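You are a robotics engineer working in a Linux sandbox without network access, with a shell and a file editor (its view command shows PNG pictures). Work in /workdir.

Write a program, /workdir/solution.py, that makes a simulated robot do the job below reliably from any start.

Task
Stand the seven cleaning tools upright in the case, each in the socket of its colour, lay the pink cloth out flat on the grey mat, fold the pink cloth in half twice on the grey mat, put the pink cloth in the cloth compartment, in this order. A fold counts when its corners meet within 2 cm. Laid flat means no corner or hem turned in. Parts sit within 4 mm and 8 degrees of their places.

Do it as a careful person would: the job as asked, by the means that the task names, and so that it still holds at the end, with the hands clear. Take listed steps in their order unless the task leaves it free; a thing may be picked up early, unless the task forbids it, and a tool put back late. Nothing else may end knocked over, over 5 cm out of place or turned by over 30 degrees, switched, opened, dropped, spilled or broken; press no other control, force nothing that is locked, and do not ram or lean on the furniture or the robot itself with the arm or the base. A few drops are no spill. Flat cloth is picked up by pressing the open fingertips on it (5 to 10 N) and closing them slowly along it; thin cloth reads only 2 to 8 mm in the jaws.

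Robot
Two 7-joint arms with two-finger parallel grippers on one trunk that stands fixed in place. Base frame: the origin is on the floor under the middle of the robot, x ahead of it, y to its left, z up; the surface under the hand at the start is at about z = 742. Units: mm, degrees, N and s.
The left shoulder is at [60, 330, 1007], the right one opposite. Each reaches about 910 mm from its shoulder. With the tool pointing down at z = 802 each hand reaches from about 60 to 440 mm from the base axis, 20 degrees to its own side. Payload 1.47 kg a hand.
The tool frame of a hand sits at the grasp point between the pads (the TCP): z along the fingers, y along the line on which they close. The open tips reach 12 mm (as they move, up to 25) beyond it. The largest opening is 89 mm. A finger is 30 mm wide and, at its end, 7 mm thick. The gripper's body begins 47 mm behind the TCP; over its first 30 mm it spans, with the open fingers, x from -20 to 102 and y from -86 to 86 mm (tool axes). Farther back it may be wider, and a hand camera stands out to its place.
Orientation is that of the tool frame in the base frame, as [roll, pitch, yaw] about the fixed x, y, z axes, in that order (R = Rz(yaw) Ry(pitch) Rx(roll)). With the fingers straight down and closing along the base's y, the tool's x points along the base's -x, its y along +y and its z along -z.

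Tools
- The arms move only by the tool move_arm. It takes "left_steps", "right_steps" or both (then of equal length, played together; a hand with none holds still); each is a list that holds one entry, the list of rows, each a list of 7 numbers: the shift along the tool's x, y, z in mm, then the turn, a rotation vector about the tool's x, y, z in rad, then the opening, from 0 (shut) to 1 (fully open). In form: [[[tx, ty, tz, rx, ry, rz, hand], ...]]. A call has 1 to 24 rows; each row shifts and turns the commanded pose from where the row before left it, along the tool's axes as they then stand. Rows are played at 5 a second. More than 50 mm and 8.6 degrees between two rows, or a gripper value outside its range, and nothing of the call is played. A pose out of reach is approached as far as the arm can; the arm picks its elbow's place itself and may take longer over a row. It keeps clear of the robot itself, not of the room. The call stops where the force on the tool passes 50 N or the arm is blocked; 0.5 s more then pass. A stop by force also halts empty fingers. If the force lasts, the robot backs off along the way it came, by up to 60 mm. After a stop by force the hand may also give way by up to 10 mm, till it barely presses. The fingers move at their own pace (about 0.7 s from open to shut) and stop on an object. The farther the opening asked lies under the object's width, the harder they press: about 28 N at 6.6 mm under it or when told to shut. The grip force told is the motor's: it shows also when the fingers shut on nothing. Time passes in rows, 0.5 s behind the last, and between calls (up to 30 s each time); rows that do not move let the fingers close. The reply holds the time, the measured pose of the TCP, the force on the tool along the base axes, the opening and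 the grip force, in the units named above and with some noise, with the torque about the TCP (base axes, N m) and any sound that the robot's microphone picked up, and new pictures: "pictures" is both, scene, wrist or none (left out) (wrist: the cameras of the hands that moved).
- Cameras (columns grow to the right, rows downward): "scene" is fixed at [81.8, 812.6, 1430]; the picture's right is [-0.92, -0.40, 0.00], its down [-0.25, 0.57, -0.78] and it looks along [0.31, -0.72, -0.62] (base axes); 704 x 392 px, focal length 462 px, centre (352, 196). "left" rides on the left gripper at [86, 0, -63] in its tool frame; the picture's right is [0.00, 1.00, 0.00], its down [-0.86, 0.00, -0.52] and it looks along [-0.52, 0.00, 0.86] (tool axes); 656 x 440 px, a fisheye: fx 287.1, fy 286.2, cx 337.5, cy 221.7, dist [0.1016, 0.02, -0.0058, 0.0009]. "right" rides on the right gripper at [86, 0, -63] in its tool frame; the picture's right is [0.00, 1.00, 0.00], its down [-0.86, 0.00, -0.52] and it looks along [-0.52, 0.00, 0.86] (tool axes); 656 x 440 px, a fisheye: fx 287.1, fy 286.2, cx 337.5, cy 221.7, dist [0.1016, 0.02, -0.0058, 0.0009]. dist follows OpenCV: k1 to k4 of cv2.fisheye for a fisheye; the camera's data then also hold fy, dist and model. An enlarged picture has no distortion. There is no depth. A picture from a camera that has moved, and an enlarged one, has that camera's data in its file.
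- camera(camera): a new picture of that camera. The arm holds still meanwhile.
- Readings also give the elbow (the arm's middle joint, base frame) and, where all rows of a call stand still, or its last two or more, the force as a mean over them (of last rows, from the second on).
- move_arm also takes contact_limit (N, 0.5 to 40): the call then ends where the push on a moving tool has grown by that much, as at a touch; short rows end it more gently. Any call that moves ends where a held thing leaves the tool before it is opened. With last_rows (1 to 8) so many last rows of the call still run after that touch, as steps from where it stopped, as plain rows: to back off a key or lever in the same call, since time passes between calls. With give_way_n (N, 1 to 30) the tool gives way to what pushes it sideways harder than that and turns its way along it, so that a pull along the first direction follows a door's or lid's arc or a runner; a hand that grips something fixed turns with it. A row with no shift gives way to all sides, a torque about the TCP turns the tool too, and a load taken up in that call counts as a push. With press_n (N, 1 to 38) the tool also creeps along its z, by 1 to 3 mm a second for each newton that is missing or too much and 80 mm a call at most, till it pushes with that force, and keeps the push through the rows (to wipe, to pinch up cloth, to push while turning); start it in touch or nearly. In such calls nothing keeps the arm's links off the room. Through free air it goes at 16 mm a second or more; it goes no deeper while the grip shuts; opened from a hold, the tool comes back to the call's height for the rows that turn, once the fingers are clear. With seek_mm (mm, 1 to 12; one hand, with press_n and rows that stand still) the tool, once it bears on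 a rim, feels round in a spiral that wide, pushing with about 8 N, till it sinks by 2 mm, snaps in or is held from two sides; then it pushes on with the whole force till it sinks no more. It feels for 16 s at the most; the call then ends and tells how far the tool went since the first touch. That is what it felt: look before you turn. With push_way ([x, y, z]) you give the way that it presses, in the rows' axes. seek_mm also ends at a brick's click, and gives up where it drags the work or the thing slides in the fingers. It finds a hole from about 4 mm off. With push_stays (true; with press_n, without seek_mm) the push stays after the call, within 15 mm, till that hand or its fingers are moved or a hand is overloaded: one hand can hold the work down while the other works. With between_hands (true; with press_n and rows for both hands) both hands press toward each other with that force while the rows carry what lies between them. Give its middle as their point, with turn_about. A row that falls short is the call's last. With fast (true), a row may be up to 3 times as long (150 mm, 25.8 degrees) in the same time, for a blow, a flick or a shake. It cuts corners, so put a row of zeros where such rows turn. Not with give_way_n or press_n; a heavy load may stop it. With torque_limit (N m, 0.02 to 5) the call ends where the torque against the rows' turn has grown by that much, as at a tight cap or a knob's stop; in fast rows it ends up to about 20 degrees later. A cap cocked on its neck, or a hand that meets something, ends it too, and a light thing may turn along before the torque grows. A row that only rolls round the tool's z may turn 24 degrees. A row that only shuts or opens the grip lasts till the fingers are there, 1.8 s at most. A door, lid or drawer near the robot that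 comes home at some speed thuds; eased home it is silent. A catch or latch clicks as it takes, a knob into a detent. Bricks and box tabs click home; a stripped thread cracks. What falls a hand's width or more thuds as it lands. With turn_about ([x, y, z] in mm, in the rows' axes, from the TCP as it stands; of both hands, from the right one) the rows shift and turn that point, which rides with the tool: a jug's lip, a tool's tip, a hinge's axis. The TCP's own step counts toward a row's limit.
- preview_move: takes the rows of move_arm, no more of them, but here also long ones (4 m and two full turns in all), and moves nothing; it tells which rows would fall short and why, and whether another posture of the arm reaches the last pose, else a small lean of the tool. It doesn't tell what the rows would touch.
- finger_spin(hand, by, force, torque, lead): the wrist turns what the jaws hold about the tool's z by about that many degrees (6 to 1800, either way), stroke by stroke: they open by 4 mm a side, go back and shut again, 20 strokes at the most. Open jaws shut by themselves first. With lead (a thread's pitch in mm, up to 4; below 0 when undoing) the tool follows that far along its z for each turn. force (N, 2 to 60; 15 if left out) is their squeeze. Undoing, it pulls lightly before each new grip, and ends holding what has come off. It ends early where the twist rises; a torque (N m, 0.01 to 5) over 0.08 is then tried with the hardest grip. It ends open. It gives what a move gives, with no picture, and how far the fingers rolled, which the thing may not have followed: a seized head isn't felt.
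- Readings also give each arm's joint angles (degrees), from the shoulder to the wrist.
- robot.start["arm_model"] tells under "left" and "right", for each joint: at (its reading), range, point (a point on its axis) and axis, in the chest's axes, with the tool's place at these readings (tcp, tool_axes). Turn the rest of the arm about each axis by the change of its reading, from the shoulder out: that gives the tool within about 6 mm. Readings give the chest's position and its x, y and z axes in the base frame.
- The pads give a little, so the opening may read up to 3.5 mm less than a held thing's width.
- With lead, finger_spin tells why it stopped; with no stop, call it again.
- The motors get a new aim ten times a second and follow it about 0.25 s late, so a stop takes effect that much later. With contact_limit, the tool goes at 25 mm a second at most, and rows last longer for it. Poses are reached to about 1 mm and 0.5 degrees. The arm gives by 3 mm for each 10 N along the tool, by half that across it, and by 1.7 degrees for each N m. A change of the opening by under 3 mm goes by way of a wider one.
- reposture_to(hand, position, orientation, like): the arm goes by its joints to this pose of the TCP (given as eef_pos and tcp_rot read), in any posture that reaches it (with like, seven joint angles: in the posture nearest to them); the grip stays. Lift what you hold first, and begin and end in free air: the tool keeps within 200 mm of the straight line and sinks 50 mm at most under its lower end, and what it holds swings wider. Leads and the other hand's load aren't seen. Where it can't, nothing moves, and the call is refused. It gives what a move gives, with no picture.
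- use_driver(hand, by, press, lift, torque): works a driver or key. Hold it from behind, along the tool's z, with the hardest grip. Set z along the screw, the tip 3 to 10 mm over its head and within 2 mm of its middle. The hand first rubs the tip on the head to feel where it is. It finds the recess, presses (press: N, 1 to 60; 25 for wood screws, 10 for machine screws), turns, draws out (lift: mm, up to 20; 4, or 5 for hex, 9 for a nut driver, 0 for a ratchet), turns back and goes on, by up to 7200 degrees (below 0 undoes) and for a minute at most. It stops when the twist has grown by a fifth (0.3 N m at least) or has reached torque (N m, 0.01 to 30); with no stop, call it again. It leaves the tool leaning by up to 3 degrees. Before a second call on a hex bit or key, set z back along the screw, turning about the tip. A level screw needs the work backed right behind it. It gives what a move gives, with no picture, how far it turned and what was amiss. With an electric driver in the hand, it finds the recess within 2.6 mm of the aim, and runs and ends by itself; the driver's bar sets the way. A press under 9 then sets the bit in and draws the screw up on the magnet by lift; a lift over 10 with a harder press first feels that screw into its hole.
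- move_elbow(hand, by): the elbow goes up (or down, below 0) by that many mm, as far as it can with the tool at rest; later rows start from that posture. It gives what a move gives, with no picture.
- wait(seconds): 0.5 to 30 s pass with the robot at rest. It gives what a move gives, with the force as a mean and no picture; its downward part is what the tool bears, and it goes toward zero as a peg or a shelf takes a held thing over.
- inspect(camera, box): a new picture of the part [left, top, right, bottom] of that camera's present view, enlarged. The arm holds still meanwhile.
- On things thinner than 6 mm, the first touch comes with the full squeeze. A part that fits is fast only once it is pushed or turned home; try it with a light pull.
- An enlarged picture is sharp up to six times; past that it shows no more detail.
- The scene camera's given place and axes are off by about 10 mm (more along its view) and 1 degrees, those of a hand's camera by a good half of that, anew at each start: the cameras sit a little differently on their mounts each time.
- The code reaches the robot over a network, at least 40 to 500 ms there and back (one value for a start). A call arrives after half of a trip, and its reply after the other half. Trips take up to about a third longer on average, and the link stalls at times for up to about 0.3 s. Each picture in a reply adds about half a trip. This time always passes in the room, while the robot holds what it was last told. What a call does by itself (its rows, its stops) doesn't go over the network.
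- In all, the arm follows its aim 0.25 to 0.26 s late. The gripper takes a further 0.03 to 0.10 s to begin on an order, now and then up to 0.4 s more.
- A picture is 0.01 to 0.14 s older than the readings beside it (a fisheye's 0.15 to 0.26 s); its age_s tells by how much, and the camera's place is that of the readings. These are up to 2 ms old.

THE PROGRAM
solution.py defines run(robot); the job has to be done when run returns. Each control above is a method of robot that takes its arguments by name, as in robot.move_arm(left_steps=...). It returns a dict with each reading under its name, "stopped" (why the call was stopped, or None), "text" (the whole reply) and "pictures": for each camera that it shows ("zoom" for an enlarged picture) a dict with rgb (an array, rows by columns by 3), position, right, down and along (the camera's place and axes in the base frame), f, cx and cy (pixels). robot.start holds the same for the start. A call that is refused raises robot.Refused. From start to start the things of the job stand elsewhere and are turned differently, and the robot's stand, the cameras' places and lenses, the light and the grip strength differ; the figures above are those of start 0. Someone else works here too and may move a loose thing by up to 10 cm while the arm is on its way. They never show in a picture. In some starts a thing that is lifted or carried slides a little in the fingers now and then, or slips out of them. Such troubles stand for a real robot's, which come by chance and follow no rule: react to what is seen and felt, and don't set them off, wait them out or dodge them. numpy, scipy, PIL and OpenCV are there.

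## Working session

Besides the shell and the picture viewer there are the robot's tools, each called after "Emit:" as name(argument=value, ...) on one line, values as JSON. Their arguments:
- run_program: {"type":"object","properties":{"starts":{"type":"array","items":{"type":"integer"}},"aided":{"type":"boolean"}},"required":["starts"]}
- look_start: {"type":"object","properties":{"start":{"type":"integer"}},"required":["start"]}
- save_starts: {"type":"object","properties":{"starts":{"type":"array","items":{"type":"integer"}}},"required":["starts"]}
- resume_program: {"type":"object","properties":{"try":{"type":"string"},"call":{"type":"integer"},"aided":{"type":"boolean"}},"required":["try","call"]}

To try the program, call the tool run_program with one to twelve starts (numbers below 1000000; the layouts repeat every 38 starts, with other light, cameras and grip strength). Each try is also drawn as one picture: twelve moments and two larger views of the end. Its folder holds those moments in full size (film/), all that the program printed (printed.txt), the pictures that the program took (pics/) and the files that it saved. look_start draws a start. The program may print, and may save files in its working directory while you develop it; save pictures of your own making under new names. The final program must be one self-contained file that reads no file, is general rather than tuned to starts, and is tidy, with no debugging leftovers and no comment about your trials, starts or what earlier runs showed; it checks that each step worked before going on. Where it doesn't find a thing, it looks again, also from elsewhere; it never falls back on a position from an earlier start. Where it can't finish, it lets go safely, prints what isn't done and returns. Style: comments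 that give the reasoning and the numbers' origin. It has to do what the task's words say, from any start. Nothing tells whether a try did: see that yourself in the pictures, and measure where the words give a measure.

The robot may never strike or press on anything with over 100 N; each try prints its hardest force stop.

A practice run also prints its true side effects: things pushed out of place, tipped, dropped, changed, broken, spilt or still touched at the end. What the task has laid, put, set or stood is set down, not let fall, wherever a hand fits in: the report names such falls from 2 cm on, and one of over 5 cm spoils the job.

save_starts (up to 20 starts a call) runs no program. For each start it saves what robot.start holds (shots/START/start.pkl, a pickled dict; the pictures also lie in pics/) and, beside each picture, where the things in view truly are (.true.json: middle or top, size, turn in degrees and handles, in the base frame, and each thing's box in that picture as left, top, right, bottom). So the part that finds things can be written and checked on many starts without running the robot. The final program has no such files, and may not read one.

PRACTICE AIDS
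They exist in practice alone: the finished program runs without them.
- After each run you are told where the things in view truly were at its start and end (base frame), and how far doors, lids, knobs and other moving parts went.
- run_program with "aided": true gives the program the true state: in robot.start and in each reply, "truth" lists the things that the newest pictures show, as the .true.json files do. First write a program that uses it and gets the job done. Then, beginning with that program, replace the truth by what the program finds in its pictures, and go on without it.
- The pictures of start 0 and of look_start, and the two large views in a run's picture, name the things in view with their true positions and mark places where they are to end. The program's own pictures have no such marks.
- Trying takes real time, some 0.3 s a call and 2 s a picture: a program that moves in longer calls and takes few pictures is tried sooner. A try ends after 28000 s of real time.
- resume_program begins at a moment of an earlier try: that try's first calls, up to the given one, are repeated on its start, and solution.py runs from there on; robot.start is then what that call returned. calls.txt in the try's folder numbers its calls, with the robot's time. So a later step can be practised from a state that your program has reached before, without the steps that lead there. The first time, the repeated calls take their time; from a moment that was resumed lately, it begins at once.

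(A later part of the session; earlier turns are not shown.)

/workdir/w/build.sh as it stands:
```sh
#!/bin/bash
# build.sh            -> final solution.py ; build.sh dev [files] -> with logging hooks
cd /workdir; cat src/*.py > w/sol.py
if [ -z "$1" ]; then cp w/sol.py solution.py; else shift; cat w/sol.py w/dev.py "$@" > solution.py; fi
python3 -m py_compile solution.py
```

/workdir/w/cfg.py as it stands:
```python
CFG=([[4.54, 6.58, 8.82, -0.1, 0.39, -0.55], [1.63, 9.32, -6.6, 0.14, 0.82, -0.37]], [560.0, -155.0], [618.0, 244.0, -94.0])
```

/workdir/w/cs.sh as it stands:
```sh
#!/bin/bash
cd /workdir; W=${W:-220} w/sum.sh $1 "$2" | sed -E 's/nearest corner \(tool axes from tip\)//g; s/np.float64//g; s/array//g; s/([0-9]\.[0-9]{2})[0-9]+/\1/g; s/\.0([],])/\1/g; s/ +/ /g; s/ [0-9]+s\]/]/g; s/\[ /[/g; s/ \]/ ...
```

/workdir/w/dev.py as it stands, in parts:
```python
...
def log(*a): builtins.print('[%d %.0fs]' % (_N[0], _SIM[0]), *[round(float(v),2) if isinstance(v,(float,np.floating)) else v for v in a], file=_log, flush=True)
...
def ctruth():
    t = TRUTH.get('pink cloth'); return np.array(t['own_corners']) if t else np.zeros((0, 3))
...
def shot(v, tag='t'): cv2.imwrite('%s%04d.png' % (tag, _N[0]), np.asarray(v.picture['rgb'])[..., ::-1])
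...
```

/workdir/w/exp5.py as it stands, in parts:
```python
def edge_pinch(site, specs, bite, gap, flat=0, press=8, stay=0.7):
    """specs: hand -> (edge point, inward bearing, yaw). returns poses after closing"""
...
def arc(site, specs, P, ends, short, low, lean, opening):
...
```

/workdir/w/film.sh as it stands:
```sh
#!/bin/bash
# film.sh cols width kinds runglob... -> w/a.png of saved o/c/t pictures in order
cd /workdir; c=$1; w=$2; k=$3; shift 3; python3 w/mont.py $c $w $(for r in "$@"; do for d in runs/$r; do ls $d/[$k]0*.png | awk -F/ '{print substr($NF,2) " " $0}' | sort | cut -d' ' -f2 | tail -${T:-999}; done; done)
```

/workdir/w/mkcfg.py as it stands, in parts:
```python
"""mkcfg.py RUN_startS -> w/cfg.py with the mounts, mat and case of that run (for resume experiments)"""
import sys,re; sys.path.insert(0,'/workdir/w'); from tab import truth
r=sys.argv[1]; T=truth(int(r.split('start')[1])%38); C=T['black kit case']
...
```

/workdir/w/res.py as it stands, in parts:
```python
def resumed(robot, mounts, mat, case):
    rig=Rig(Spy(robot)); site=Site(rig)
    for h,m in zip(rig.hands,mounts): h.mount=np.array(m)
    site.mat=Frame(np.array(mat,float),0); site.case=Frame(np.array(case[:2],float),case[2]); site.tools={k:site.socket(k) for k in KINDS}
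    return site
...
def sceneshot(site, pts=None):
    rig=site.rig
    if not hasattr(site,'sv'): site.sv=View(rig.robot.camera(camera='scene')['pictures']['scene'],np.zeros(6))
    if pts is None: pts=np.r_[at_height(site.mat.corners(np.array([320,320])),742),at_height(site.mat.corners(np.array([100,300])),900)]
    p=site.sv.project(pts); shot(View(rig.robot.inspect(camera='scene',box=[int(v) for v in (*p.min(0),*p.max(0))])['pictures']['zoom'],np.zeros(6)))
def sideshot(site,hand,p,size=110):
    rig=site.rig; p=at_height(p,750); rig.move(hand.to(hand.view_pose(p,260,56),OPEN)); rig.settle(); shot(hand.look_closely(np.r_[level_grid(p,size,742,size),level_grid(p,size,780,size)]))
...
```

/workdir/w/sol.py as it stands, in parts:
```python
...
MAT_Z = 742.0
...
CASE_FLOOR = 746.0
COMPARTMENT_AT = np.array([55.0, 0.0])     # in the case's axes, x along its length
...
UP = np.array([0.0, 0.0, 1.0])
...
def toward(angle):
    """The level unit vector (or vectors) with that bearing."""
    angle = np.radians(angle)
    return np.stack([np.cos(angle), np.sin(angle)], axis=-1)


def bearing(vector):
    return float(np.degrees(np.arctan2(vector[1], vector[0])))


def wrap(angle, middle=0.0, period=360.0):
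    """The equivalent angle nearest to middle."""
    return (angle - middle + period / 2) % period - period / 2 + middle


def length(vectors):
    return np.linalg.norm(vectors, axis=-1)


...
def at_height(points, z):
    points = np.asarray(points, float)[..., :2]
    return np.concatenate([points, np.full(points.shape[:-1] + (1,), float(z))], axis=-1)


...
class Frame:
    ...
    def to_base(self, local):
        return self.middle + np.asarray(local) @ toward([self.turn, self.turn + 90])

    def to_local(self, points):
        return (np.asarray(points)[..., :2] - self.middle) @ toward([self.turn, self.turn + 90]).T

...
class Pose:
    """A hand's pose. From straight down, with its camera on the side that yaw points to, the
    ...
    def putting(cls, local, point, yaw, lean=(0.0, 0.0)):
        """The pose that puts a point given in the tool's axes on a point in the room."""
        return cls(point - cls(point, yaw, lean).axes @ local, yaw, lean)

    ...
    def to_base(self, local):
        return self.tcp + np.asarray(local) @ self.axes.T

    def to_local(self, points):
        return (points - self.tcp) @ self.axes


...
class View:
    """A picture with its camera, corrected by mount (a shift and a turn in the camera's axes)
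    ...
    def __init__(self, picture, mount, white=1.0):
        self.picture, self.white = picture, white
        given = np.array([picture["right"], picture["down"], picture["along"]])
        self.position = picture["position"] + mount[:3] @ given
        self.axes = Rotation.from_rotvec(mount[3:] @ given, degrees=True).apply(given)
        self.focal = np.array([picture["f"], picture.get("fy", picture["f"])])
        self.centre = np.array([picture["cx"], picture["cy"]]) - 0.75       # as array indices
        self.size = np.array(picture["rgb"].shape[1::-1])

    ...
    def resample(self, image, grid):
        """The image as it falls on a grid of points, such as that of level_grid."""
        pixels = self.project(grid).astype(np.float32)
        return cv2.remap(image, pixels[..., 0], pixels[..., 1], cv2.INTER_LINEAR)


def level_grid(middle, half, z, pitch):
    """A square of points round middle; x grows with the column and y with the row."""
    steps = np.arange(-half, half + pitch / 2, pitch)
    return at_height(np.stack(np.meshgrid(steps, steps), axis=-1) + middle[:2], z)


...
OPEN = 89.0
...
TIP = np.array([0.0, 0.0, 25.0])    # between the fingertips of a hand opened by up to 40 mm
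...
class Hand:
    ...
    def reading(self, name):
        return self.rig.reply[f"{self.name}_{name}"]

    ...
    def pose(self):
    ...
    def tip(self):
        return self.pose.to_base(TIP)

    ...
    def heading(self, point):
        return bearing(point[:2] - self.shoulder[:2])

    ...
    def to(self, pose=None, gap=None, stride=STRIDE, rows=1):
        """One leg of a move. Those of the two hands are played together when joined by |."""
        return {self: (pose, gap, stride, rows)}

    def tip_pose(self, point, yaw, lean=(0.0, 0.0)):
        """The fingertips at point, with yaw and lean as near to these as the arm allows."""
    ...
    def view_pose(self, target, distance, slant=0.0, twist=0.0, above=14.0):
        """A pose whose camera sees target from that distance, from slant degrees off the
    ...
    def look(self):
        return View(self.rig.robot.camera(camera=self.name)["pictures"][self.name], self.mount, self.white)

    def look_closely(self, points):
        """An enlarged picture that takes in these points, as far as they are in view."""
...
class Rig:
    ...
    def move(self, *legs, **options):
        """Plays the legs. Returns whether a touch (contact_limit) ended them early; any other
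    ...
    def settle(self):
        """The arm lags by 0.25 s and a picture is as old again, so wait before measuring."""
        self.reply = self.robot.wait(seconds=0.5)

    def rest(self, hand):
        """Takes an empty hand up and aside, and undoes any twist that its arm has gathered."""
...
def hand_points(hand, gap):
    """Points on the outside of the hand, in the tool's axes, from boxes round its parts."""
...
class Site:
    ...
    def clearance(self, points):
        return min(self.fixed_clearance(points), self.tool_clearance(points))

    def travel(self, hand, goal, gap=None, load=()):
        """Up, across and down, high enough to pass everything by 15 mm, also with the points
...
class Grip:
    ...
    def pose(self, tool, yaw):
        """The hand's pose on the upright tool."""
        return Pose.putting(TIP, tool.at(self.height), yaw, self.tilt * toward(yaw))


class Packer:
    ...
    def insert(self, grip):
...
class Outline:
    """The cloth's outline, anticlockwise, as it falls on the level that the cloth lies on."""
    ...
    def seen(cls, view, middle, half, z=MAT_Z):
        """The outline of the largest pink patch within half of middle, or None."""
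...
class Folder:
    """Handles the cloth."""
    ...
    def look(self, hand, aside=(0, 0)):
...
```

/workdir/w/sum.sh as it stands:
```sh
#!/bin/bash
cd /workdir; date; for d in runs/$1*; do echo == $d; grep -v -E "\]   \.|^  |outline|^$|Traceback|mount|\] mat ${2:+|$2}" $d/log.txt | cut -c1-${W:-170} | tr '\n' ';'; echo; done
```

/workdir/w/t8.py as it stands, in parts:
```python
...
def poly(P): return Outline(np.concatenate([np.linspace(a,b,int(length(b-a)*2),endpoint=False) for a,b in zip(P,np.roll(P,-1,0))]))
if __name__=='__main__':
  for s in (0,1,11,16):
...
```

```bash
cd /workdir && tail -25 runs/016_start7/solution.py | cut -c1-260; cat > w/crop.py <<'E'
"""crop.py out half pkl:corner ... close-ups round true corners"""
import sys,pickle,cv2,numpy as np; sys.path.insert(0,'/workdir/w')
from sol import *
def load(f):
    d=pickle.load(open(f,'rb')); p=dict(d['pic'],rgb=cv2.imdecode(d['png'],1)); v=View(p,np.zeros(6)); v.position=d['position']; v.axes=d['axes']; return v,d
if __name__=='__main__':
    ims=[]
    for s in sys.argv[1:]:
        v,d=load('runs/'+s+'.pkl')
        for c in d['truth']:
            im=v.resample(v.rgb,level_grid(c,45,c[2],0.36)); im=np.ascontiguousarray((255*(im/255)**.7).astype('u1').transpose(1,0,2)[::-1,::-1,::-1]); cv2.circle(im,(125,125),3,(0,255,255),1); cv2.putText(im,'%s z%d'%(s[9:],c[2]),(2,14),0,.45,(0,255,255)); ims.append(im)
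    while len(ims)%8: ims.append(ims[0]*0)
    cv2.imwrite('w/a.png',np.vstack([np.hstack(ims[i:i+8]) for i in range(0,len(ims),8)]))
E
python3 w/crop.py 015_start7/o0101 015_start7/o0132 015_start9/o0101 015_start9/o0131 015_start24/o0101 015_start24/o0132 015_start34/o0111 015_start34/o0142
```

```text
def tipshot(hand): hand.rig.settle(); shot(hand.look_closely(hand.pose.to_base(TIP + np.array([[0, -55, -30], [30, 75, 45]]))))
def _after_pinch(r, s, poses, *a, **k):
    for h in poses:
        tipshot(h); log('pinched', h.name, h.gap, 'nearest corner (tool axes from tip)', min((h.pose.to_local(c) - TIP for c in ctruth()), key=length, default=None))
_hook(Folder, 'pinch', _after_pinch)
CFG=([[4.54, 6.58, 8.82, -0.1, 0.39, -0.55], [1.63, 9.32, -6.6, 0.14, 0.82, -0.37]], [560.0, -155.0], [618.0, 244.0, -94.0])
def resumed(robot, mounts, mat, case):
    rig=Rig(Spy(robot)); site=Site(rig)
    for h,m in zip(rig.hands,mounts): h.mount=np.array(m)
    site.mat=Frame(np.array(mat,float),0); site.case=Frame(np.array(case[:2],float),case[2]); site.tools={k:site.socket(k) for k in KINDS}
    return site
def run(robot):
    site=resumed(robot,*CFG); rig=site.rig; L,R=rig.hands; f=Folder(site)
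    try:
        o=f.look(R); q=o.quad; log('quad',q.tolist())
        u=unit(q[2]-q[0]); yaw=bearing(u)-90
        at=lambda d,h,**k: R.to(Pose.putting(TIP,at_height(q[0]+d*u,MAT_Z+h),yaw),**k)
        rig.move(at(32,50,gap=4),at(28,7,stride=15),at(9,4,stride=6)); tipshot(R); log('stroked',ctruth().tolist())
        rig.move(R.to(rows=5),press_n=4); rig.move(at(5,50,stride=15)); tipshot(R); log('pressed',ctruth().tolist())
        o=f.look(R); f.fold_once(o); rig.rest(L)
        o=f.look(R); log('quad',o.quad.tolist()); f.fold_again(o)
        o=f.look(R); log('quad',o.quad.tolist()); f.stow(o)
        m=at_height(site.case.to_base(COMPARTMENT_AT),CASE_FLOOR); rig.move(L.to(L.view_pose(m,330),OPEN)); rig.settle(); Outline.seen(L.look(),m,160)
    except Exception:
        log(traceback.format_exc()); rig.robot.wait(seconds=1); rig.robot.camera(camera='scene')
```

View /workdir/w/a.png

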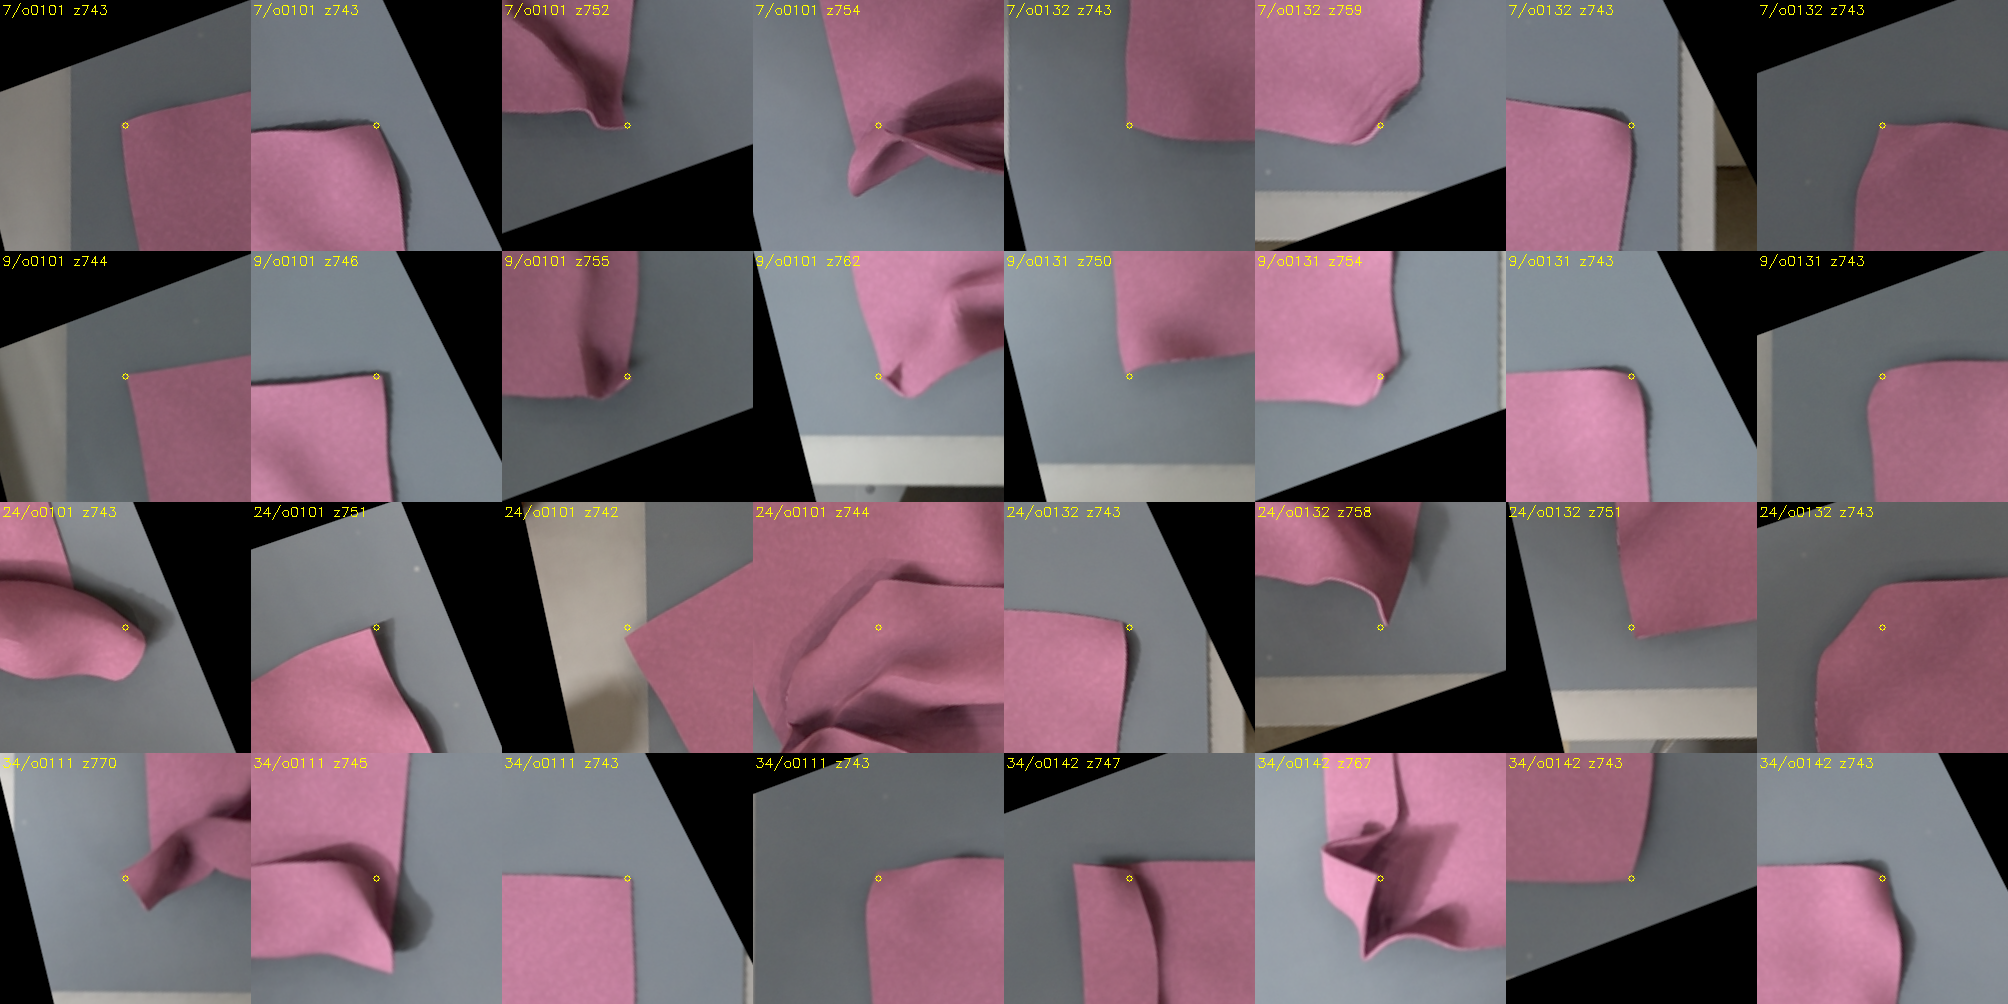

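```bash
cd /workdir
cat > w/lib6.py <<'E'
def grab(site, specs, gap, press=8, flat=0, stay=0.0, pic=True):
    """specs: hand -> (middle, closing bearing (inward), yaw)"""
    rig=site.rig; P={}
    for h,(p,u,yaw) in specs.items():
        P[h]=Pose.putting(TIP,at_height(p,MAT_Z+abs(np.sin(np.radians(flat)))*(gap/2+7)),yaw,flat*toward(u))
    def legs(rise=None,on=0,**k): return dict(it for h,p in P.items() for it in h.to(None if rise is None else p+at_height(on*toward(specs[h][1]),rise),**k).items())
    for h in P: site.travel(h,P[h]+50*UP,gap)
    rig.move(legs(15,stride=20)); rig.move(legs(3,stride=10)); rig.move(legs(rows=4),press_n=press)
    P={h:h.pose for h in P}
    rig.move(legs(0,stay*gap/2+0.01,gap=0,rows=8),legs(rows=2),press_n=press)
    P={h:h.pose for h in P}
    rig.move(legs(10,stride=5),legs(30,stride=15))
    for h in P:
        if pic: rig.settle(); shot(h.look_closely(h.pose.to_base(TIP + np.array([[0, -55, -30], [85, 75, 35]]))))
        log('P',h.name[0],'g',h.gap,'drift',h.tip[:2]-specs[h][0])
    return P
def both(rig,f): return dict(it for h in rig.hands for it in f(h).items())
def drape(site,q):
    rig=site.rig; L,R=rig.hands; u=bearing(q[1]+q[2]-q[0]-q[3]); side=toward(u+90)
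    grab(site,{L:(q[2:].mean(0)-11*side,u,u+90),R:(q[:2].mean(0)+11*side,u,u-90)},40)
    w=length(L.tip-R.tip); m=site.mat.to_local((L.tip+R.tip)/2)
    def at(x,z,turn=0,y=0,lean=0,out=0,**k): return both(rig,lambda h:h.to(h.tip_pose(at_height(site.mat.to_base(np.array([x,y])+h.side*(w/2+out)*toward(turn+90)),MAT_Z+z),turn+90*h.side,np.array([lean,0.])),**k))
    rig.move(at(m[0],140,u,m[1],stride=20),at(50,140,stride=20),at(50,140,rows=3)); sceneshot(site); log('hang',ctruth().tolist(),[h.reading('force') for h in rig.hands])
    rig.move(at(30,120,stride=15),at(-20,85,stride=15),at(-80,25,lean=25,stride=15),at(-95,10,lean=35,stride=10)); sceneshot(site); log('laid',ctruth().tolist())
    rig.move(at(-95,16,lean=35,gap=20,rows=3),at(-110,40,lean=35,stride=10),at(-110,130))
def flip(site,q,short=34):
    global C0
    rig=site.rig; R=rig.right; C0=ctruth(); l,r=q[2:].mean(0),q[:2].mean(0); u=bearing(l-r); specs={R:(r,u,u-90)}
    P=edge_pinch(site,specs,34,42,7,10); arc(site,specs,P,{R:l},short,20,0,30)
def stow2(site,start,way,size,bite=36,gap=50,flat=7,side=0):
        rig, hand = site.rig, site.rig.left; y0=wrap(way+90,hand.heading(start),180)
        middle = site.case.to_base(COMPARTMENT_AT); options = []; free=size-25
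        for trail in site.case.turn + np.arange(0, 360, 90):
            yaw = y0 + trail - way
            path = [hand.tip_pose(at_height(middle + along * toward(trail)+side*toward(trail+90), CASE_FLOOR + height), yaw)
                    for along, height in ((size / 2-5, free + 40), (size / 2-5, free+10), (size / 2 - 45, free - 25), (40 - size / 2, 30), (25 - size / 2, 12))]
            room = min(site.clearance(pose.to_base(hand_points(hand, 30))) for pose in path)
            options.append((min(room, 8) - length(path[-1].lean) / 20 - abs(wrap(yaw - hand.heading(middle))) / 60, trail, path))
        _, trail, path = max(options, key=lambda option: option[0])
        start=start+side*toward(way+90); grab(site,{hand:(start+(bite-gap/2)*toward(way),way,y0)},gap,10,flat,0.7); m=start+size/2*toward(way)
        rig.move(hand.to(hand.tip_pose(at_height(m, MAT_Z + size), y0), stride=20), hand.to(hand.tip_pose(at_height(m, 1020), y0), stride=25))
        sceneshot(site,hand.tip+np.array([[-110,0,-170],[110,0,50]])); log('hang',[(hand.pose.to_local(c)-TIP) for c in ctruth()])
        rig.move(hand.to(hand.tip_pose(at_height(path[0].to_base(TIP), 1020), path[0].yaw), stride=25), hand.to(path[0], stride=25), hand.to(rows=3))
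        rig.move(*(hand.to(pose, stride=15) for pose in path[1:]))
        rig.move(hand.to(gap=30, rows=3))
        rig.move(hand.to(hand.pose + 40 * UP, stride=10), hand.to(hand.pose + 130 * UP))
        m=at_height(middle,CASE_FLOOR); rig.move(hand.to(hand.view_pose(m,330),OPEN)); rig.settle(); Outline.seen(hand.look_closely(level_grid(m,110,750,110)),m,160); log('STOWED',ctruth().tolist(),TRUTH['pink cloth']['top_z'])
E
cat > w/exp6.py <<'E'
def run(robot):
    site=resumed(robot,*CFG); rig=site.rig; f=Folder(site); L,R=rig.hands
    try:
        drape(site,f.look(R).quad); rig.rest(L)
        flip(site,f.look(R).quad)
        o=f.look(R); q=o.quad; rig.rest(R); sideshot(site,L,o.middle,80); rig.move(L.to(L.pose+100*UP))
        a,b=q[[0,3]].mean(0),q[[1,2]].mean(0); stow2(site,a,bearing(b-a),length(b-a))
    except Exception:
        log(traceback.format_exc()); rig.robot.wait(seconds=1); rig.robot.camera(camera='scene')
E
w/build.sh dev w/cfg.py w/res.py w/exp5.py w/lib6.py w/exp6.py
```

```text
(no output)
```

Emit:
resume_program(try="015_start7", call=134, aided=true)

```text
start 7: the program ran to its end; ended at 439 s after 75 calls; force stops 0; side effects: none; picture: runs/021_start7/film.png
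truly, at the start (base frame, mm): black kit case middle [618.0, 244.0, 755.0], turned -94.0 degrees; blue screen spray middle [405.0, 447.0, 788.0], turned 42.0 degrees; red air duster middle [441.0, 161.0, 792.0], turned -107.0 degrees; purple dropper bottle middle [427.0, 94.0, 779.0], turned -81.0 degrees; yellow keyboard brush middle [385.0, 283.0, 783.0], turned -88.0 degrees; green gel pot middle [462.0, 235.0, 768.0], turned 141.0 degrees; orange swab tube middle [383.0, 205.0, 782.0], turned 174.0 degrees; teal lens pen middle [472.0, 94.0, 778.0], turned 41.0 degrees; pink cloth middle [587.0, -113.0, 760.0], its own corners [[494.0, -69.0, 757.0], [564.0, -99.0, 743.0], [570.0, -166.0, 765.0], [652.0, -12.0, 743.0]], 32% lying open; grey mat top [560.0, -155.0, 742.0], turned -90.0 degrees; cloth compartment top [615.0, 189.0, 746.0], turned -94.0 degrees
truly, at the end (base frame, mm): black kit case middle [618.0, 244.0, 755.0], turned -94.0 degrees; blue screen spray middle [405.0, 447.0, 788.0], turned 42.0 degrees; red air duster middle [441.0, 161.0, 792.0], turned -107.0 degrees; purple dropper bottle middle [427.0, 94.0, 779.0], turned -81.0 degrees; yellow keyboard brush middle [385.0, 283.0, 783.0], turned -88.0 degrees; green gel pot middle [462.0, 235.0, 768.0], turned 141.0 degrees; orange swab tube middle [383.0, 205.0, 782.0], turned 174.0 degrees; teal lens pen middle [472.0, 94.0, 778.0], turned 41.0 degrees; pink cloth middle [612.0, 187.0, 756.0], its own corners [[552.0, 255.0, 747.0], [669.0, 252.0, 767.0], [534.0, 237.0, 758.0], [566.0, 253.0, 747.0]], 29% lying open; grey mat top [560.0, -155.0, 742.0], turned -90.0 degrees; cloth compartment top [615.0, 189.0, 746.0], turned -94.0 degrees
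truly, parts that move: light switch rocker turns from -7 (shut) to 7 (open) degrees: 7 at the start, 7 to 7 on the way, 7 at the end
```

```bash
cd /workdir && W=260 w/cs.sh 021; w/film.sh 5 390 ots '021*'
```

```text
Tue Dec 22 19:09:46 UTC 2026
== runs/021_start7
[19] P l g 3.0 drift [1.5 -0.8];[21] P r g 2.2 drift [-0.6 1.3];[24] hang [[595,-19,761],[586,-279,769],[597,-289,762],[600,-24,765]] [[0.4,0.6,-0.4],[-0.6,0.4,-0.2]];[26] laid [[588,-20,743],[575,-278,743],[585,-291,743],[590,-23,744]];[42] P r g 1.9 [49.1 16.8 28.9] [49. 7.2 -17.3];[44] base moved [0. 0.];[46] held [[588,-20,743],[614,-187,755],[571,-41,776],[588,-25,745]] [(([522.8,-52.8,761.1]),0.4)];[66] P l g 2.6 drift [18.3 -4.2];[68] hang [([-69.7,-1.6,115.8]),([56.8,-30.3,137.]),([-87. ,-17.5,80.8]),([-65.7,-9.1,108.7])];[75] STOWED [[552,255,747],[669,252,767],[534,237,758],[566,253,747]] 783.0;
```

View /workdir/w/a.png

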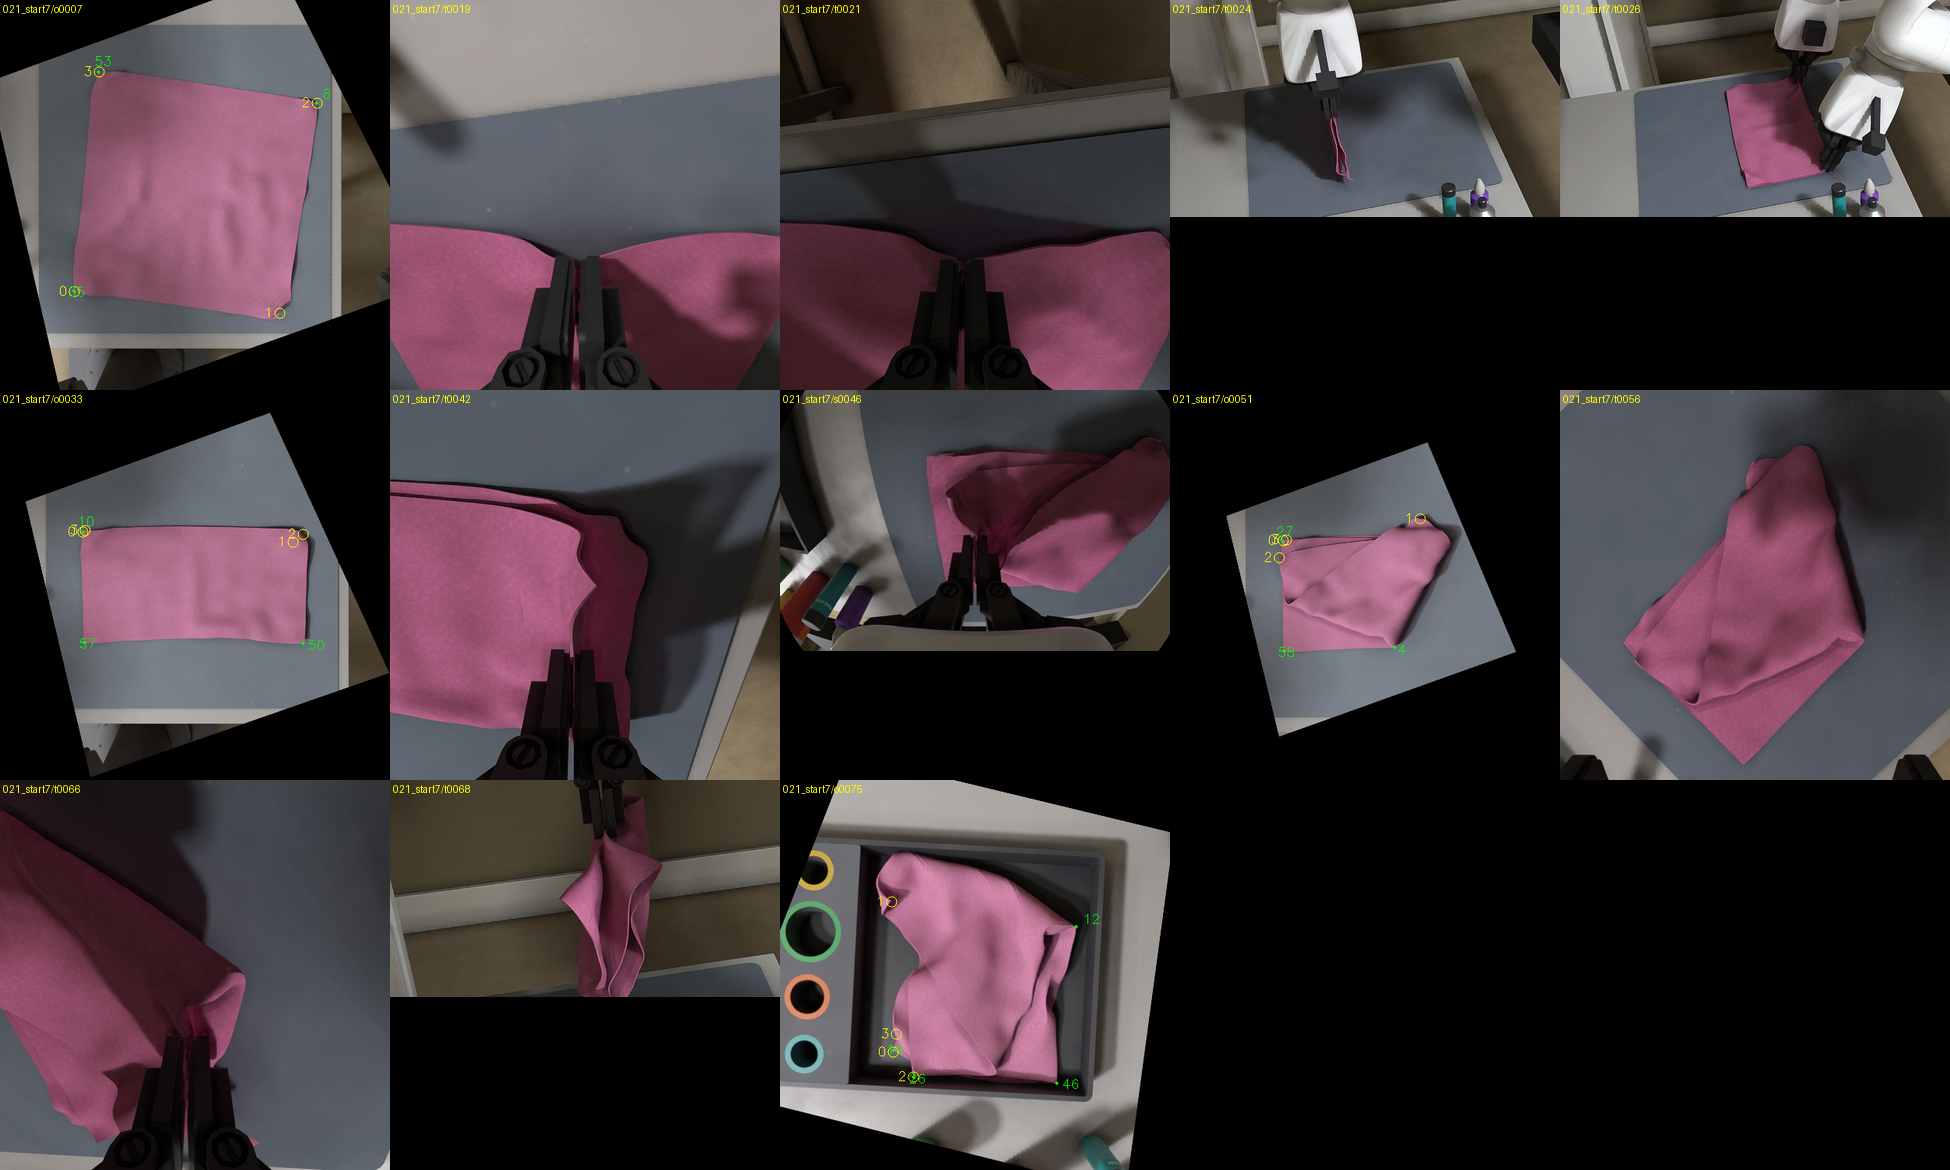

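```bash
cd /workdir
cat > w/exp7.py <<'E'
def pair(site,mid,across,w,z,trail,lean=0,tilts=(0,0),**k):
    return both(site.rig,lambda h:h.to(h.tip_pose(at_height(mid+h.side*w/2*toward(across),MAT_Z+z),across+90*(h.side-1),lean*toward(trail)-h.side*tilts[h.side<0]*toward(across)),**k))
def laydown(site,centre,across,trail,tilts=(0,0),low=0):
    rig=site.rig; L,R=rig.hands; w=length((L.tip-R.tip)[:2]); m=(L.tip+R.tip)[:2]/2; a0=bearing(L.tip-R.tip)
    at=lambda s,z,lean=0,**k: pair(site,centre+s*toward(trail),across,w,z,trail,lean,tilts,**k)
    rig.move(pair(site,m,a0,w,140,trail,0,tilts,stride=20),*(pair(site,m+t*(centre+85*toward(trail)-m),a0+t*(across-a0),w,140,trail,0,tilts,stride=20) for t in (.2,.4,.6,.8,1)),at(85,140,rows=3)); sceneshot(site); log('hang',ctruth().tolist())
    rig.move(at(65,120,stride=15),at(15,85,stride=15),at(-45,25+low,25,stride=15),at(-60,10+low,35,stride=10))
    rig.move(at(-60,16+low,35,gap=20,rows=3),at(-75,40,35,stride=10),at(-75,130))
def spread_of(): C=ctruth(); return round(max(length(a-b) for a in C for b in C),1), C.tolist()
def one_hand(site,hand,p,way,bite,gap,size,centre,trail,flat=0,stay=.7):
    rig=site.rig; y0=wrap(way+90,hand.heading(p),180)
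    grab(site,{hand:(p+(bite-gap/2)*toward(way),way,y0)},gap,9,flat,stay); free=size-bite
    at=lambda s,z,lean=0,**k: hand.to(hand.tip_pose(at_height(centre+s*toward(trail),MAT_Z+z),y0+trail-way,lean*toward(trail)),**k)
    rig.move(hand.to(hand.tip_pose(at_height(p+.6*size*toward(way),MAT_Z+free+30),y0),stride=20),at(size/2,free+30,stride=20),at(size/2,free+30,rows=3)); sceneshot(site); log('hang',spread_of())
    rig.move(at(size/2-10,free+5,stride=15),at(size/2-65,free-35,stride=15),at(bite+10-size/2,25,25,stride=15),at(bite-5-size/2,10,35,stride=10))
    rig.move(at(bite-5-size/2,16,35,gap=20,rows=3),at(bite-20-size/2,40,35,stride=10),at(bite-20-size/2,130))
def fold2(site,q,spine_way):
    rig=site.rig; L,R=rig.hands
    mids=(q+np.roll(q,-1,0))/2; i=np.argmax(mids@toward(spine_way)); a,b=mids[i],mids[i-2]; across=bearing(a-b); d=toward(across)
    grab(site,{L:(a-11*d,across+90,across)},40)
    pose=R.tip_pose(at_height(L.tip[:2]-113*d,MAT_Z+12),across-180,25*d)
    site.travel(R,pose+70*UP,70); rig.settle(); shot(R.look(),'s'); sceneshot(site)
    rig.move(R.to(pose,stride=15)); rig.move(R.to(gap=0,rows=6),R.to(rows=2)); rig.move(R.to(pose+25*UP,stride=10)); rig.settle(); shot(R.look(),'s'); log('second',R.gap,L.gap)
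    return across
def run(robot):
    site=resumed(robot,*CFG); rig=site.rig; f=Folder(site); L,R=rig.hands; M=site.mat.middle
    try:
        q=f.look(R).quad; u=bearing(q[1]+q[2]-q[0]-q[3]); side=toward(u+90)
        grab(site,{L:(q[2:].mean(0)-11*side,u,u+90),R:(q[:2].mean(0)+11*side,u,u-90)},40,pic=False)
        laydown(site,M+[-30,0],145,235); rig.rest(L)
        across=fold2(site,f.look(R).quad,55)
        laydown(site,M,90,0,(0,25),6); rig.rest(L)
        o=f.look(R); log('TWICE',spread_of())
        for bite,gap in ((30,40),(40,50)):
            q=o.quad; one_hand(site,R,q[3],bearing(q[1]-q[3]),bite,gap,190,M,-45); o=f.look(R); log('MOVED',spread_of())
    except Exception:
        log(traceback.format_exc()); rig.robot.wait(seconds=1); rig.robot.camera(camera='scene')
E
w/build.sh dev w/cfg.py w/res.py w/lib6.py w/exp7.py
```

```text
(no output)
```

Emit:
resume_program(try="015_start7", call=134, aided=true)

```text
start 7: the program ran to its end; ended at 343 s after 21 calls; force stops 0; side effects: kit cloth is still touched; picture: runs/022_start7/film.png
truly, at the start (base frame, mm): black kit case middle [618.0, 244.0, 755.0], turned -94.0 degrees; blue screen spray middle [405.0, 447.0, 788.0], turned 42.0 degrees; red air duster middle [441.0, 161.0, 792.0], turned -107.0 degrees; purple dropper bottle middle [427.0, 94.0, 779.0], turned -81.0 degrees; yellow keyboard brush middle [385.0, 283.0, 783.0], turned -88.0 degrees; green gel pot middle [462.0, 235.0, 768.0], turned 141.0 degrees; orange swab tube middle [383.0, 205.0, 782.0], turned 174.0 degrees; teal lens pen middle [472.0, 94.0, 778.0], turned 41.0 degrees; pink cloth middle [587.0, -113.0, 760.0], its own corners [[494.0, -69.0, 757.0], [564.0, -99.0, 743.0], [570.0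, -166.0, 765.0], [652.0, -12.0, 743.0]], 32% lying open; grey mat top [560.0, -155.0, 742.0], turned -90.0 degrees; cloth compartment top [615.0, 189.0, 746.0], turned -94.0 degrees
truly, at the end (base frame, mm): black kit case middle [618.0, 244.0, 755.0], turned -94.0 degrees; blue screen spray middle [405.0, 447.0, 788.0], turned 42.0 degrees; red air duster middle [441.0, 161.0, 792.0], turned -107.0 degrees; purple dropper bottle middle [427.0, 94.0, 779.0], turned -81.0 degrees; yellow keyboard brush middle [385.0, 283.0, 783.0], turned -88.0 degrees; green gel pot middle [462.0, 235.0, 768.0], turned 141.0 degrees; orange swab tube middle [383.0, 205.0, 782.0], turned 174.0 degrees; teal lens pen middle [472.0, 94.0, 778.0], turned 41.0 degrees; pink cloth middle [464.0, -183.0, 826.0], its own corners [[450.0, -149.0, 770.0], [524.0, -275.0, 768.0], [537.0, -271.0, 761.0], [446.0, -152.0, 777.0]], 8% lying open; grey mat top [560.0, -155.0, 742.0], turned -90.0 degrees; cloth compartment top [615.0, 189.0, 746.0], turned -94.0 degrees; light switch rocker middle [886.0, -330.0, 1143.0], turned to 7.0 degrees (shut -7.0, open 7.0)
truly, parts that move: light switch rocker turns from -7 (shut) to 7 (open) degrees: 7 at the start, 7 to 7 on the way, 7 at the end
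```

```bash
cd /workdir && W=260 w/cs.sh 022; w/film.sh 5 390 ots '022*'
```

```text
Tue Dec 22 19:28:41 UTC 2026
== runs/022_start7
[17] P l g 2.7 drift [2.8 -0.8];[17] P r g 2.7 drift [-0.5 0.5];<run_path>.Setback: the R arm fell short;
```

View /workdir/w/a.png

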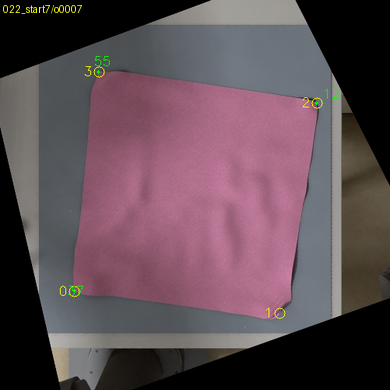

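```bash
cd /workdir && grep -n "^\[1[6-9] " runs/022_start7/log.txt | cut -c1-620
```

```text
11:[16 328s]   . e_arm 10 {'press_n': 8} 16r L [561.9 -42.5 768.6] F[-2.8 -0.1  7.8] g3.7/4 J[ 36  44   1  88  -1  48 120] R [ 524.5 -287.4  768.4] F[-2.7  0.1  8.2] g3.8/4 J[-28  23  32 129 -22  33 118]  
12:[17 329s]   . e_arm 4  4r L [561.8 -40.7 793. ] F[ 0.3  0.8 -0.1] g2.7/3 J[ 36  41   1  88  -1  51 120] R [ 522.2 -287.7  794.1] F[ 1.  -0.6  0.1] g2.7/2 J[-30  18  35 129 -18  36 116]  
13:[17 329s] P l g 2.7 drift [ 2.8 -0.8]
14:[17 329s] P r g 2.7 drift [-0.5  0.5]
15:[18 335s]   . e_arm 24  13r L [435.8 -99.  906.7] F[ 1.9 -1.6 -0.1] g3.8/4 J[37 22 13 98 -6 60 67] R [ 571.  -306.6  906.6] F[-1.1  2.   0. ] g2.7/3 J[-36  15  42 112 -12  57  68]  
16:[19 340s]   . e_arm 24  17r L [ 422.  -124.   914.3] F[ 23.4 -22.2  -2.3] g2.9/22 J[  15   28   44   97  -22   61 -112] R [ 567.1 -288.7  902.2] F[-22.4  22.9   1.8] g2.1/22 J[-36  17  43 112 -12  59  60]  
17:[19 340s] Traceback (most recent call last):
```

```bash
cd /workdir && python3 - <<'E'
s=open('w/exp7.py').read()
s=s.replace("across+90*(h.side-1),lean","across+OFF[h.side<0],lean").replace("laydown(site,M+[-30,0],145,235)","OFF[:]=-180,-180; laydown(site,M+[0,0],140,230)").replace("laydown(site,M,90,0,(0,25),6)","OFF[:]=0,-180; laydown(site,M,60,-30,(0,25),6)").replace("f.look(R).quad,55)","f.look(R).quad,50)")
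s=s.replace("q=o.quad; one_hand(site,R,q[3],bearing(q[1]-q[3]),bite,gap,190,M,-45)","q=o.quad; i=np.argmax(length(q-ctruth().mean(0)[:2])); one_hand(site,R,q[i],bearing(q[i-2]-q[i]),bite,gap,190,M,-75)")
open('w/exp7.py','w').write("OFF=[0,0]\n"+s)
E
w/build.sh dev w/cfg.py w/res.py w/lib6.py w/exp7.py
```

```text
(no output)
```

Emit:
resume_program(try="015_start7", call=134, aided=true)

```text
start 7: the program ran to its end; ended at 336 s after 20 calls; force stops 0; side effects: kit cloth is still touched; picture: runs/023_start7/film.png
truly, at the start (base frame, mm): black kit case middle [618.0, 244.0, 755.0], turned -94.0 degrees; blue screen spray middle [405.0, 447.0, 788.0], turned 42.0 degrees; red air duster middle [441.0, 161.0, 792.0], turned -107.0 degrees; purple dropper bottle middle [427.0, 94.0, 779.0], turned -81.0 degrees; yellow keyboard brush middle [385.0, 283.0, 783.0], turned -88.0 degrees; green gel pot middle [462.0, 235.0, 768.0], turned 141.0 degrees; orange swab tube middle [383.0, 205.0, 782.0], turned 174.0 degrees; teal lens pen middle [472.0, 94.0, 778.0], turned 41.0 degrees; pink cloth middle [587.0, -113.0, 760.0], its own corners [[494.0, -69.0, 757.0], [564.0, -99.0, 743.0], [570.0, -166.0, 765.0], [652.0, -12.0, 743.0]], 32% lying open; grey mat top [560.0, -155.0, 742.0], turned -90.0 degrees; cloth compartment top [615.0, 189.0, 746.0], turned -94.0 degrees
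truly, at the end (base frame, mm): black kit case middle [618.0, 244.0, 755.0], turned -94.0 degrees; blue screen spray middle [405.0, 447.0, 788.0], turned 42.0 degrees; red air duster middle [441.0, 161.0, 792.0], turned -107.0 degrees; purple dropper bottle middle [427.0, 94.0, 779.0], turned -81.0 degrees; yellow keyboard brush middle [385.0, 283.0, 783.0], turned -88.0 degrees; green gel pot middle [462.0, 235.0, 768.0], turned 141.0 degrees; orange swab tube middle [383.0, 205.0, 782.0], turned 174.0 degrees; teal lens pen middle [472.0, 94.0, 778.0], turned 41.0 degrees; pink cloth middle [546.0, -99.0, 786.0], its own corners [[606.0, -38.0, 768.0], [531.0, -199.0, 756.0], [531.0, -229.0, 748.0], [600.0, -38.0, 769.0]], 21% lying open; grey mat top [560.0, -155.0, 742.0], turned -90.0 degrees; cloth compartment top [615.0, 189.0, 746.0], turned -94.0 degrees; light switch rocker middle [886.0, -330.0, 1143.0], turned to 7.0 degrees (shut -7.0, open 7.0)
truly, parts that move: light switch rocker turns from -7 (shut) to 7 (open) degrees: 7 at the start, 7 to 7 on the way, 7 at the end
```

```bash
cd /workdir && W=260 w/cs.sh 023; w/film.sh 5 390 ots '023*'
```

```text
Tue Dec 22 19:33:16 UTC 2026
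== runs/023_start7
[17] P l g 2.8 drift [2.1 -1.1];[17] P r g 2.7 drift [-0.4 0.5];<run_path>.Slipped: stopped in row 24 (R hand): the held thing L the tool; the commanded pose is now the measured one;
```

View /workdir/w/a.png

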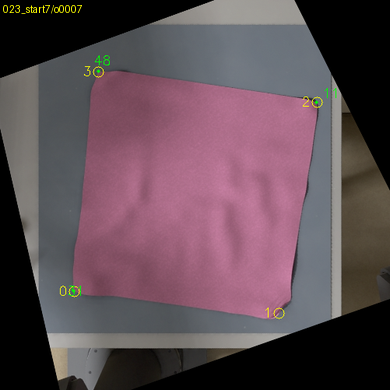

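```bash
cd /workdir && grep -n "^\[1[8-9] " runs/023_start7/log.txt | cut -c1-320 | head -1; sed -i 's/-11\*side,u,u+90)/-11*side,u,u-90)/' w/exp7.py; w/build.sh dev w/cfg.py w/res.py w/lib6.py w/exp7.py
```

```text
15:[18 333s]   . e_arm 24  13r L [556.7 -42.3 905.7] F[-0.4 -0.2  0.6] g2.8/2 J[ 11  37  36  82 -22  67 -47] R [ 528.  -291.1  907.4] F[-0.5 -0.7  0.5] g0.1/12 J[-32   5  37 123  -4  54 104]  stopped in row 24 (right hand): the held thing left the tool; the commanded pose is now the measured one
```

Emit:
resume_program(try="015_start7", call=134, aided=true)

```text
start 7: the program ran to its end; ended at 496 s after 94 calls; force stops 0; side effects: none; picture: runs/024_start7/film.png
truly, at the start (base frame, mm): black kit case middle [618.0, 244.0, 755.0], turned -94.0 degrees; blue screen spray middle [405.0, 447.0, 788.0], turned 42.0 degrees; red air duster middle [441.0, 161.0, 792.0], turned -107.0 degrees; purple dropper bottle middle [427.0, 94.0, 779.0], turned -81.0 degrees; yellow keyboard brush middle [385.0, 283.0, 783.0], turned -88.0 degrees; green gel pot middle [462.0, 235.0, 768.0], turned 141.0 degrees; orange swab tube middle [383.0, 205.0, 782.0], turned 174.0 degrees; teal lens pen middle [472.0, 94.0, 778.0], turned 41.0 degrees; pink cloth middle [587.0, -113.0, 760.0], its own corners [[494.0, -69.0, 757.0], [564.0, -99.0, 743.0], [570.0, -166.0, 765.0], [652.0, -12.0, 743.0]], 32% lying open; grey mat top [560.0, -155.0, 742.0], turned -90.0 degrees; cloth compartment top [615.0, 189.0, 746.0], turned -94.0 degrees
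truly, at the end (base frame, mm): black kit case middle [618.0, 244.0, 755.0], turned -94.0 degrees; blue screen spray middle [405.0, 447.0, 788.0], turned 42.0 degrees; red air duster middle [441.0, 161.0, 792.0], turned -107.0 degrees; purple dropper bottle middle [427.0, 94.0, 779.0], turned -81.0 degrees; yellow keyboard brush middle [385.0, 283.0, 783.0], turned -88.0 degrees; green gel pot middle [462.0, 235.0, 768.0], turned 141.0 degrees; orange swab tube middle [383.0, 205.0, 782.0], turned 174.0 degrees; teal lens pen middle [472.0, 94.0, 778.0], turned 41.0 degrees; pink cloth middle [589.0, -172.0, 758.0], its own corners [[600.0, -247.0, 751.0], [597.0, -189.0, 787.0], [632.0, -249.0, 759.0], [571.0, -168.0, 752.0]], 24% lying open; grey mat top [560.0, -155.0, 742.0], turned -90.0 degrees; cloth compartment top [615.0, 189.0, 746.0], turned -94.0 degrees; teal t-shirt middle [388.0, 836.0, 784.0], its own corners (two of the hem, then the upper outer ends) [[295.0, 828.0, 744.0], [399.0, 855.0, 742.0], [308.0, 708.0, 752.0], [320.0, 896.0, 741.0]], the middle of its top edge [499.0, 804.0, 744.0], 12% lying open; light switch rocker middle [886.0, -330.0, 1143.0], turned to 7.0 degrees (shut -7.0, open 7.0)
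truly, parts that move: light switch rocker turns from -7 (shut) to 7 (open) degrees: 7 at the start, 7 to 7 on the way, 7 at the end
```

```bash
cd /workdir && W=260 w/cs.sh 024; w/film.sh 5 390 ots '024*'
```

```text
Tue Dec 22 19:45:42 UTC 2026
== runs/024_start7
[17] P l g 2.5 drift [0.2 1.3];[17] P r g 2.9 drift [1.5 -0.2];[20] hang [[394,-140,764],[585,-316,769],[599,-315,761],[402,-139,768]];[38] P l g 1.8 drift [0.3 -0.5];[48] second 0.0 1.8;[50] hang [[576,-203,744],[640,-206,747],[642,-205,746],[557,-151,747]];[59] TWICE ((83.0),[[557,-208,746],[633,-184,769],[631,-193,747],[569,-155,760]]);[69] P r g 0.0 drift [10.4 -12.3];[71] hang ((81.5),[[557,-208,747],[629,-179,772],[629,-191,747],[568,-154,760]]);[77] MOVED ((100.3),[[559,-208,748],[626,-142,783],[634,-187,751],[568,-154,760]]);[86] P r g 1.8 drift [11.5 -14.];[88] hang ((146.6),[[613,-237,743],[633,-279,819],[653,-258,745],[570,-166,750]]);[94] MOVED ((101.6),[[600,-247,751],[597,-189,787],[632,-249,759],[571,-168,752]]);
```

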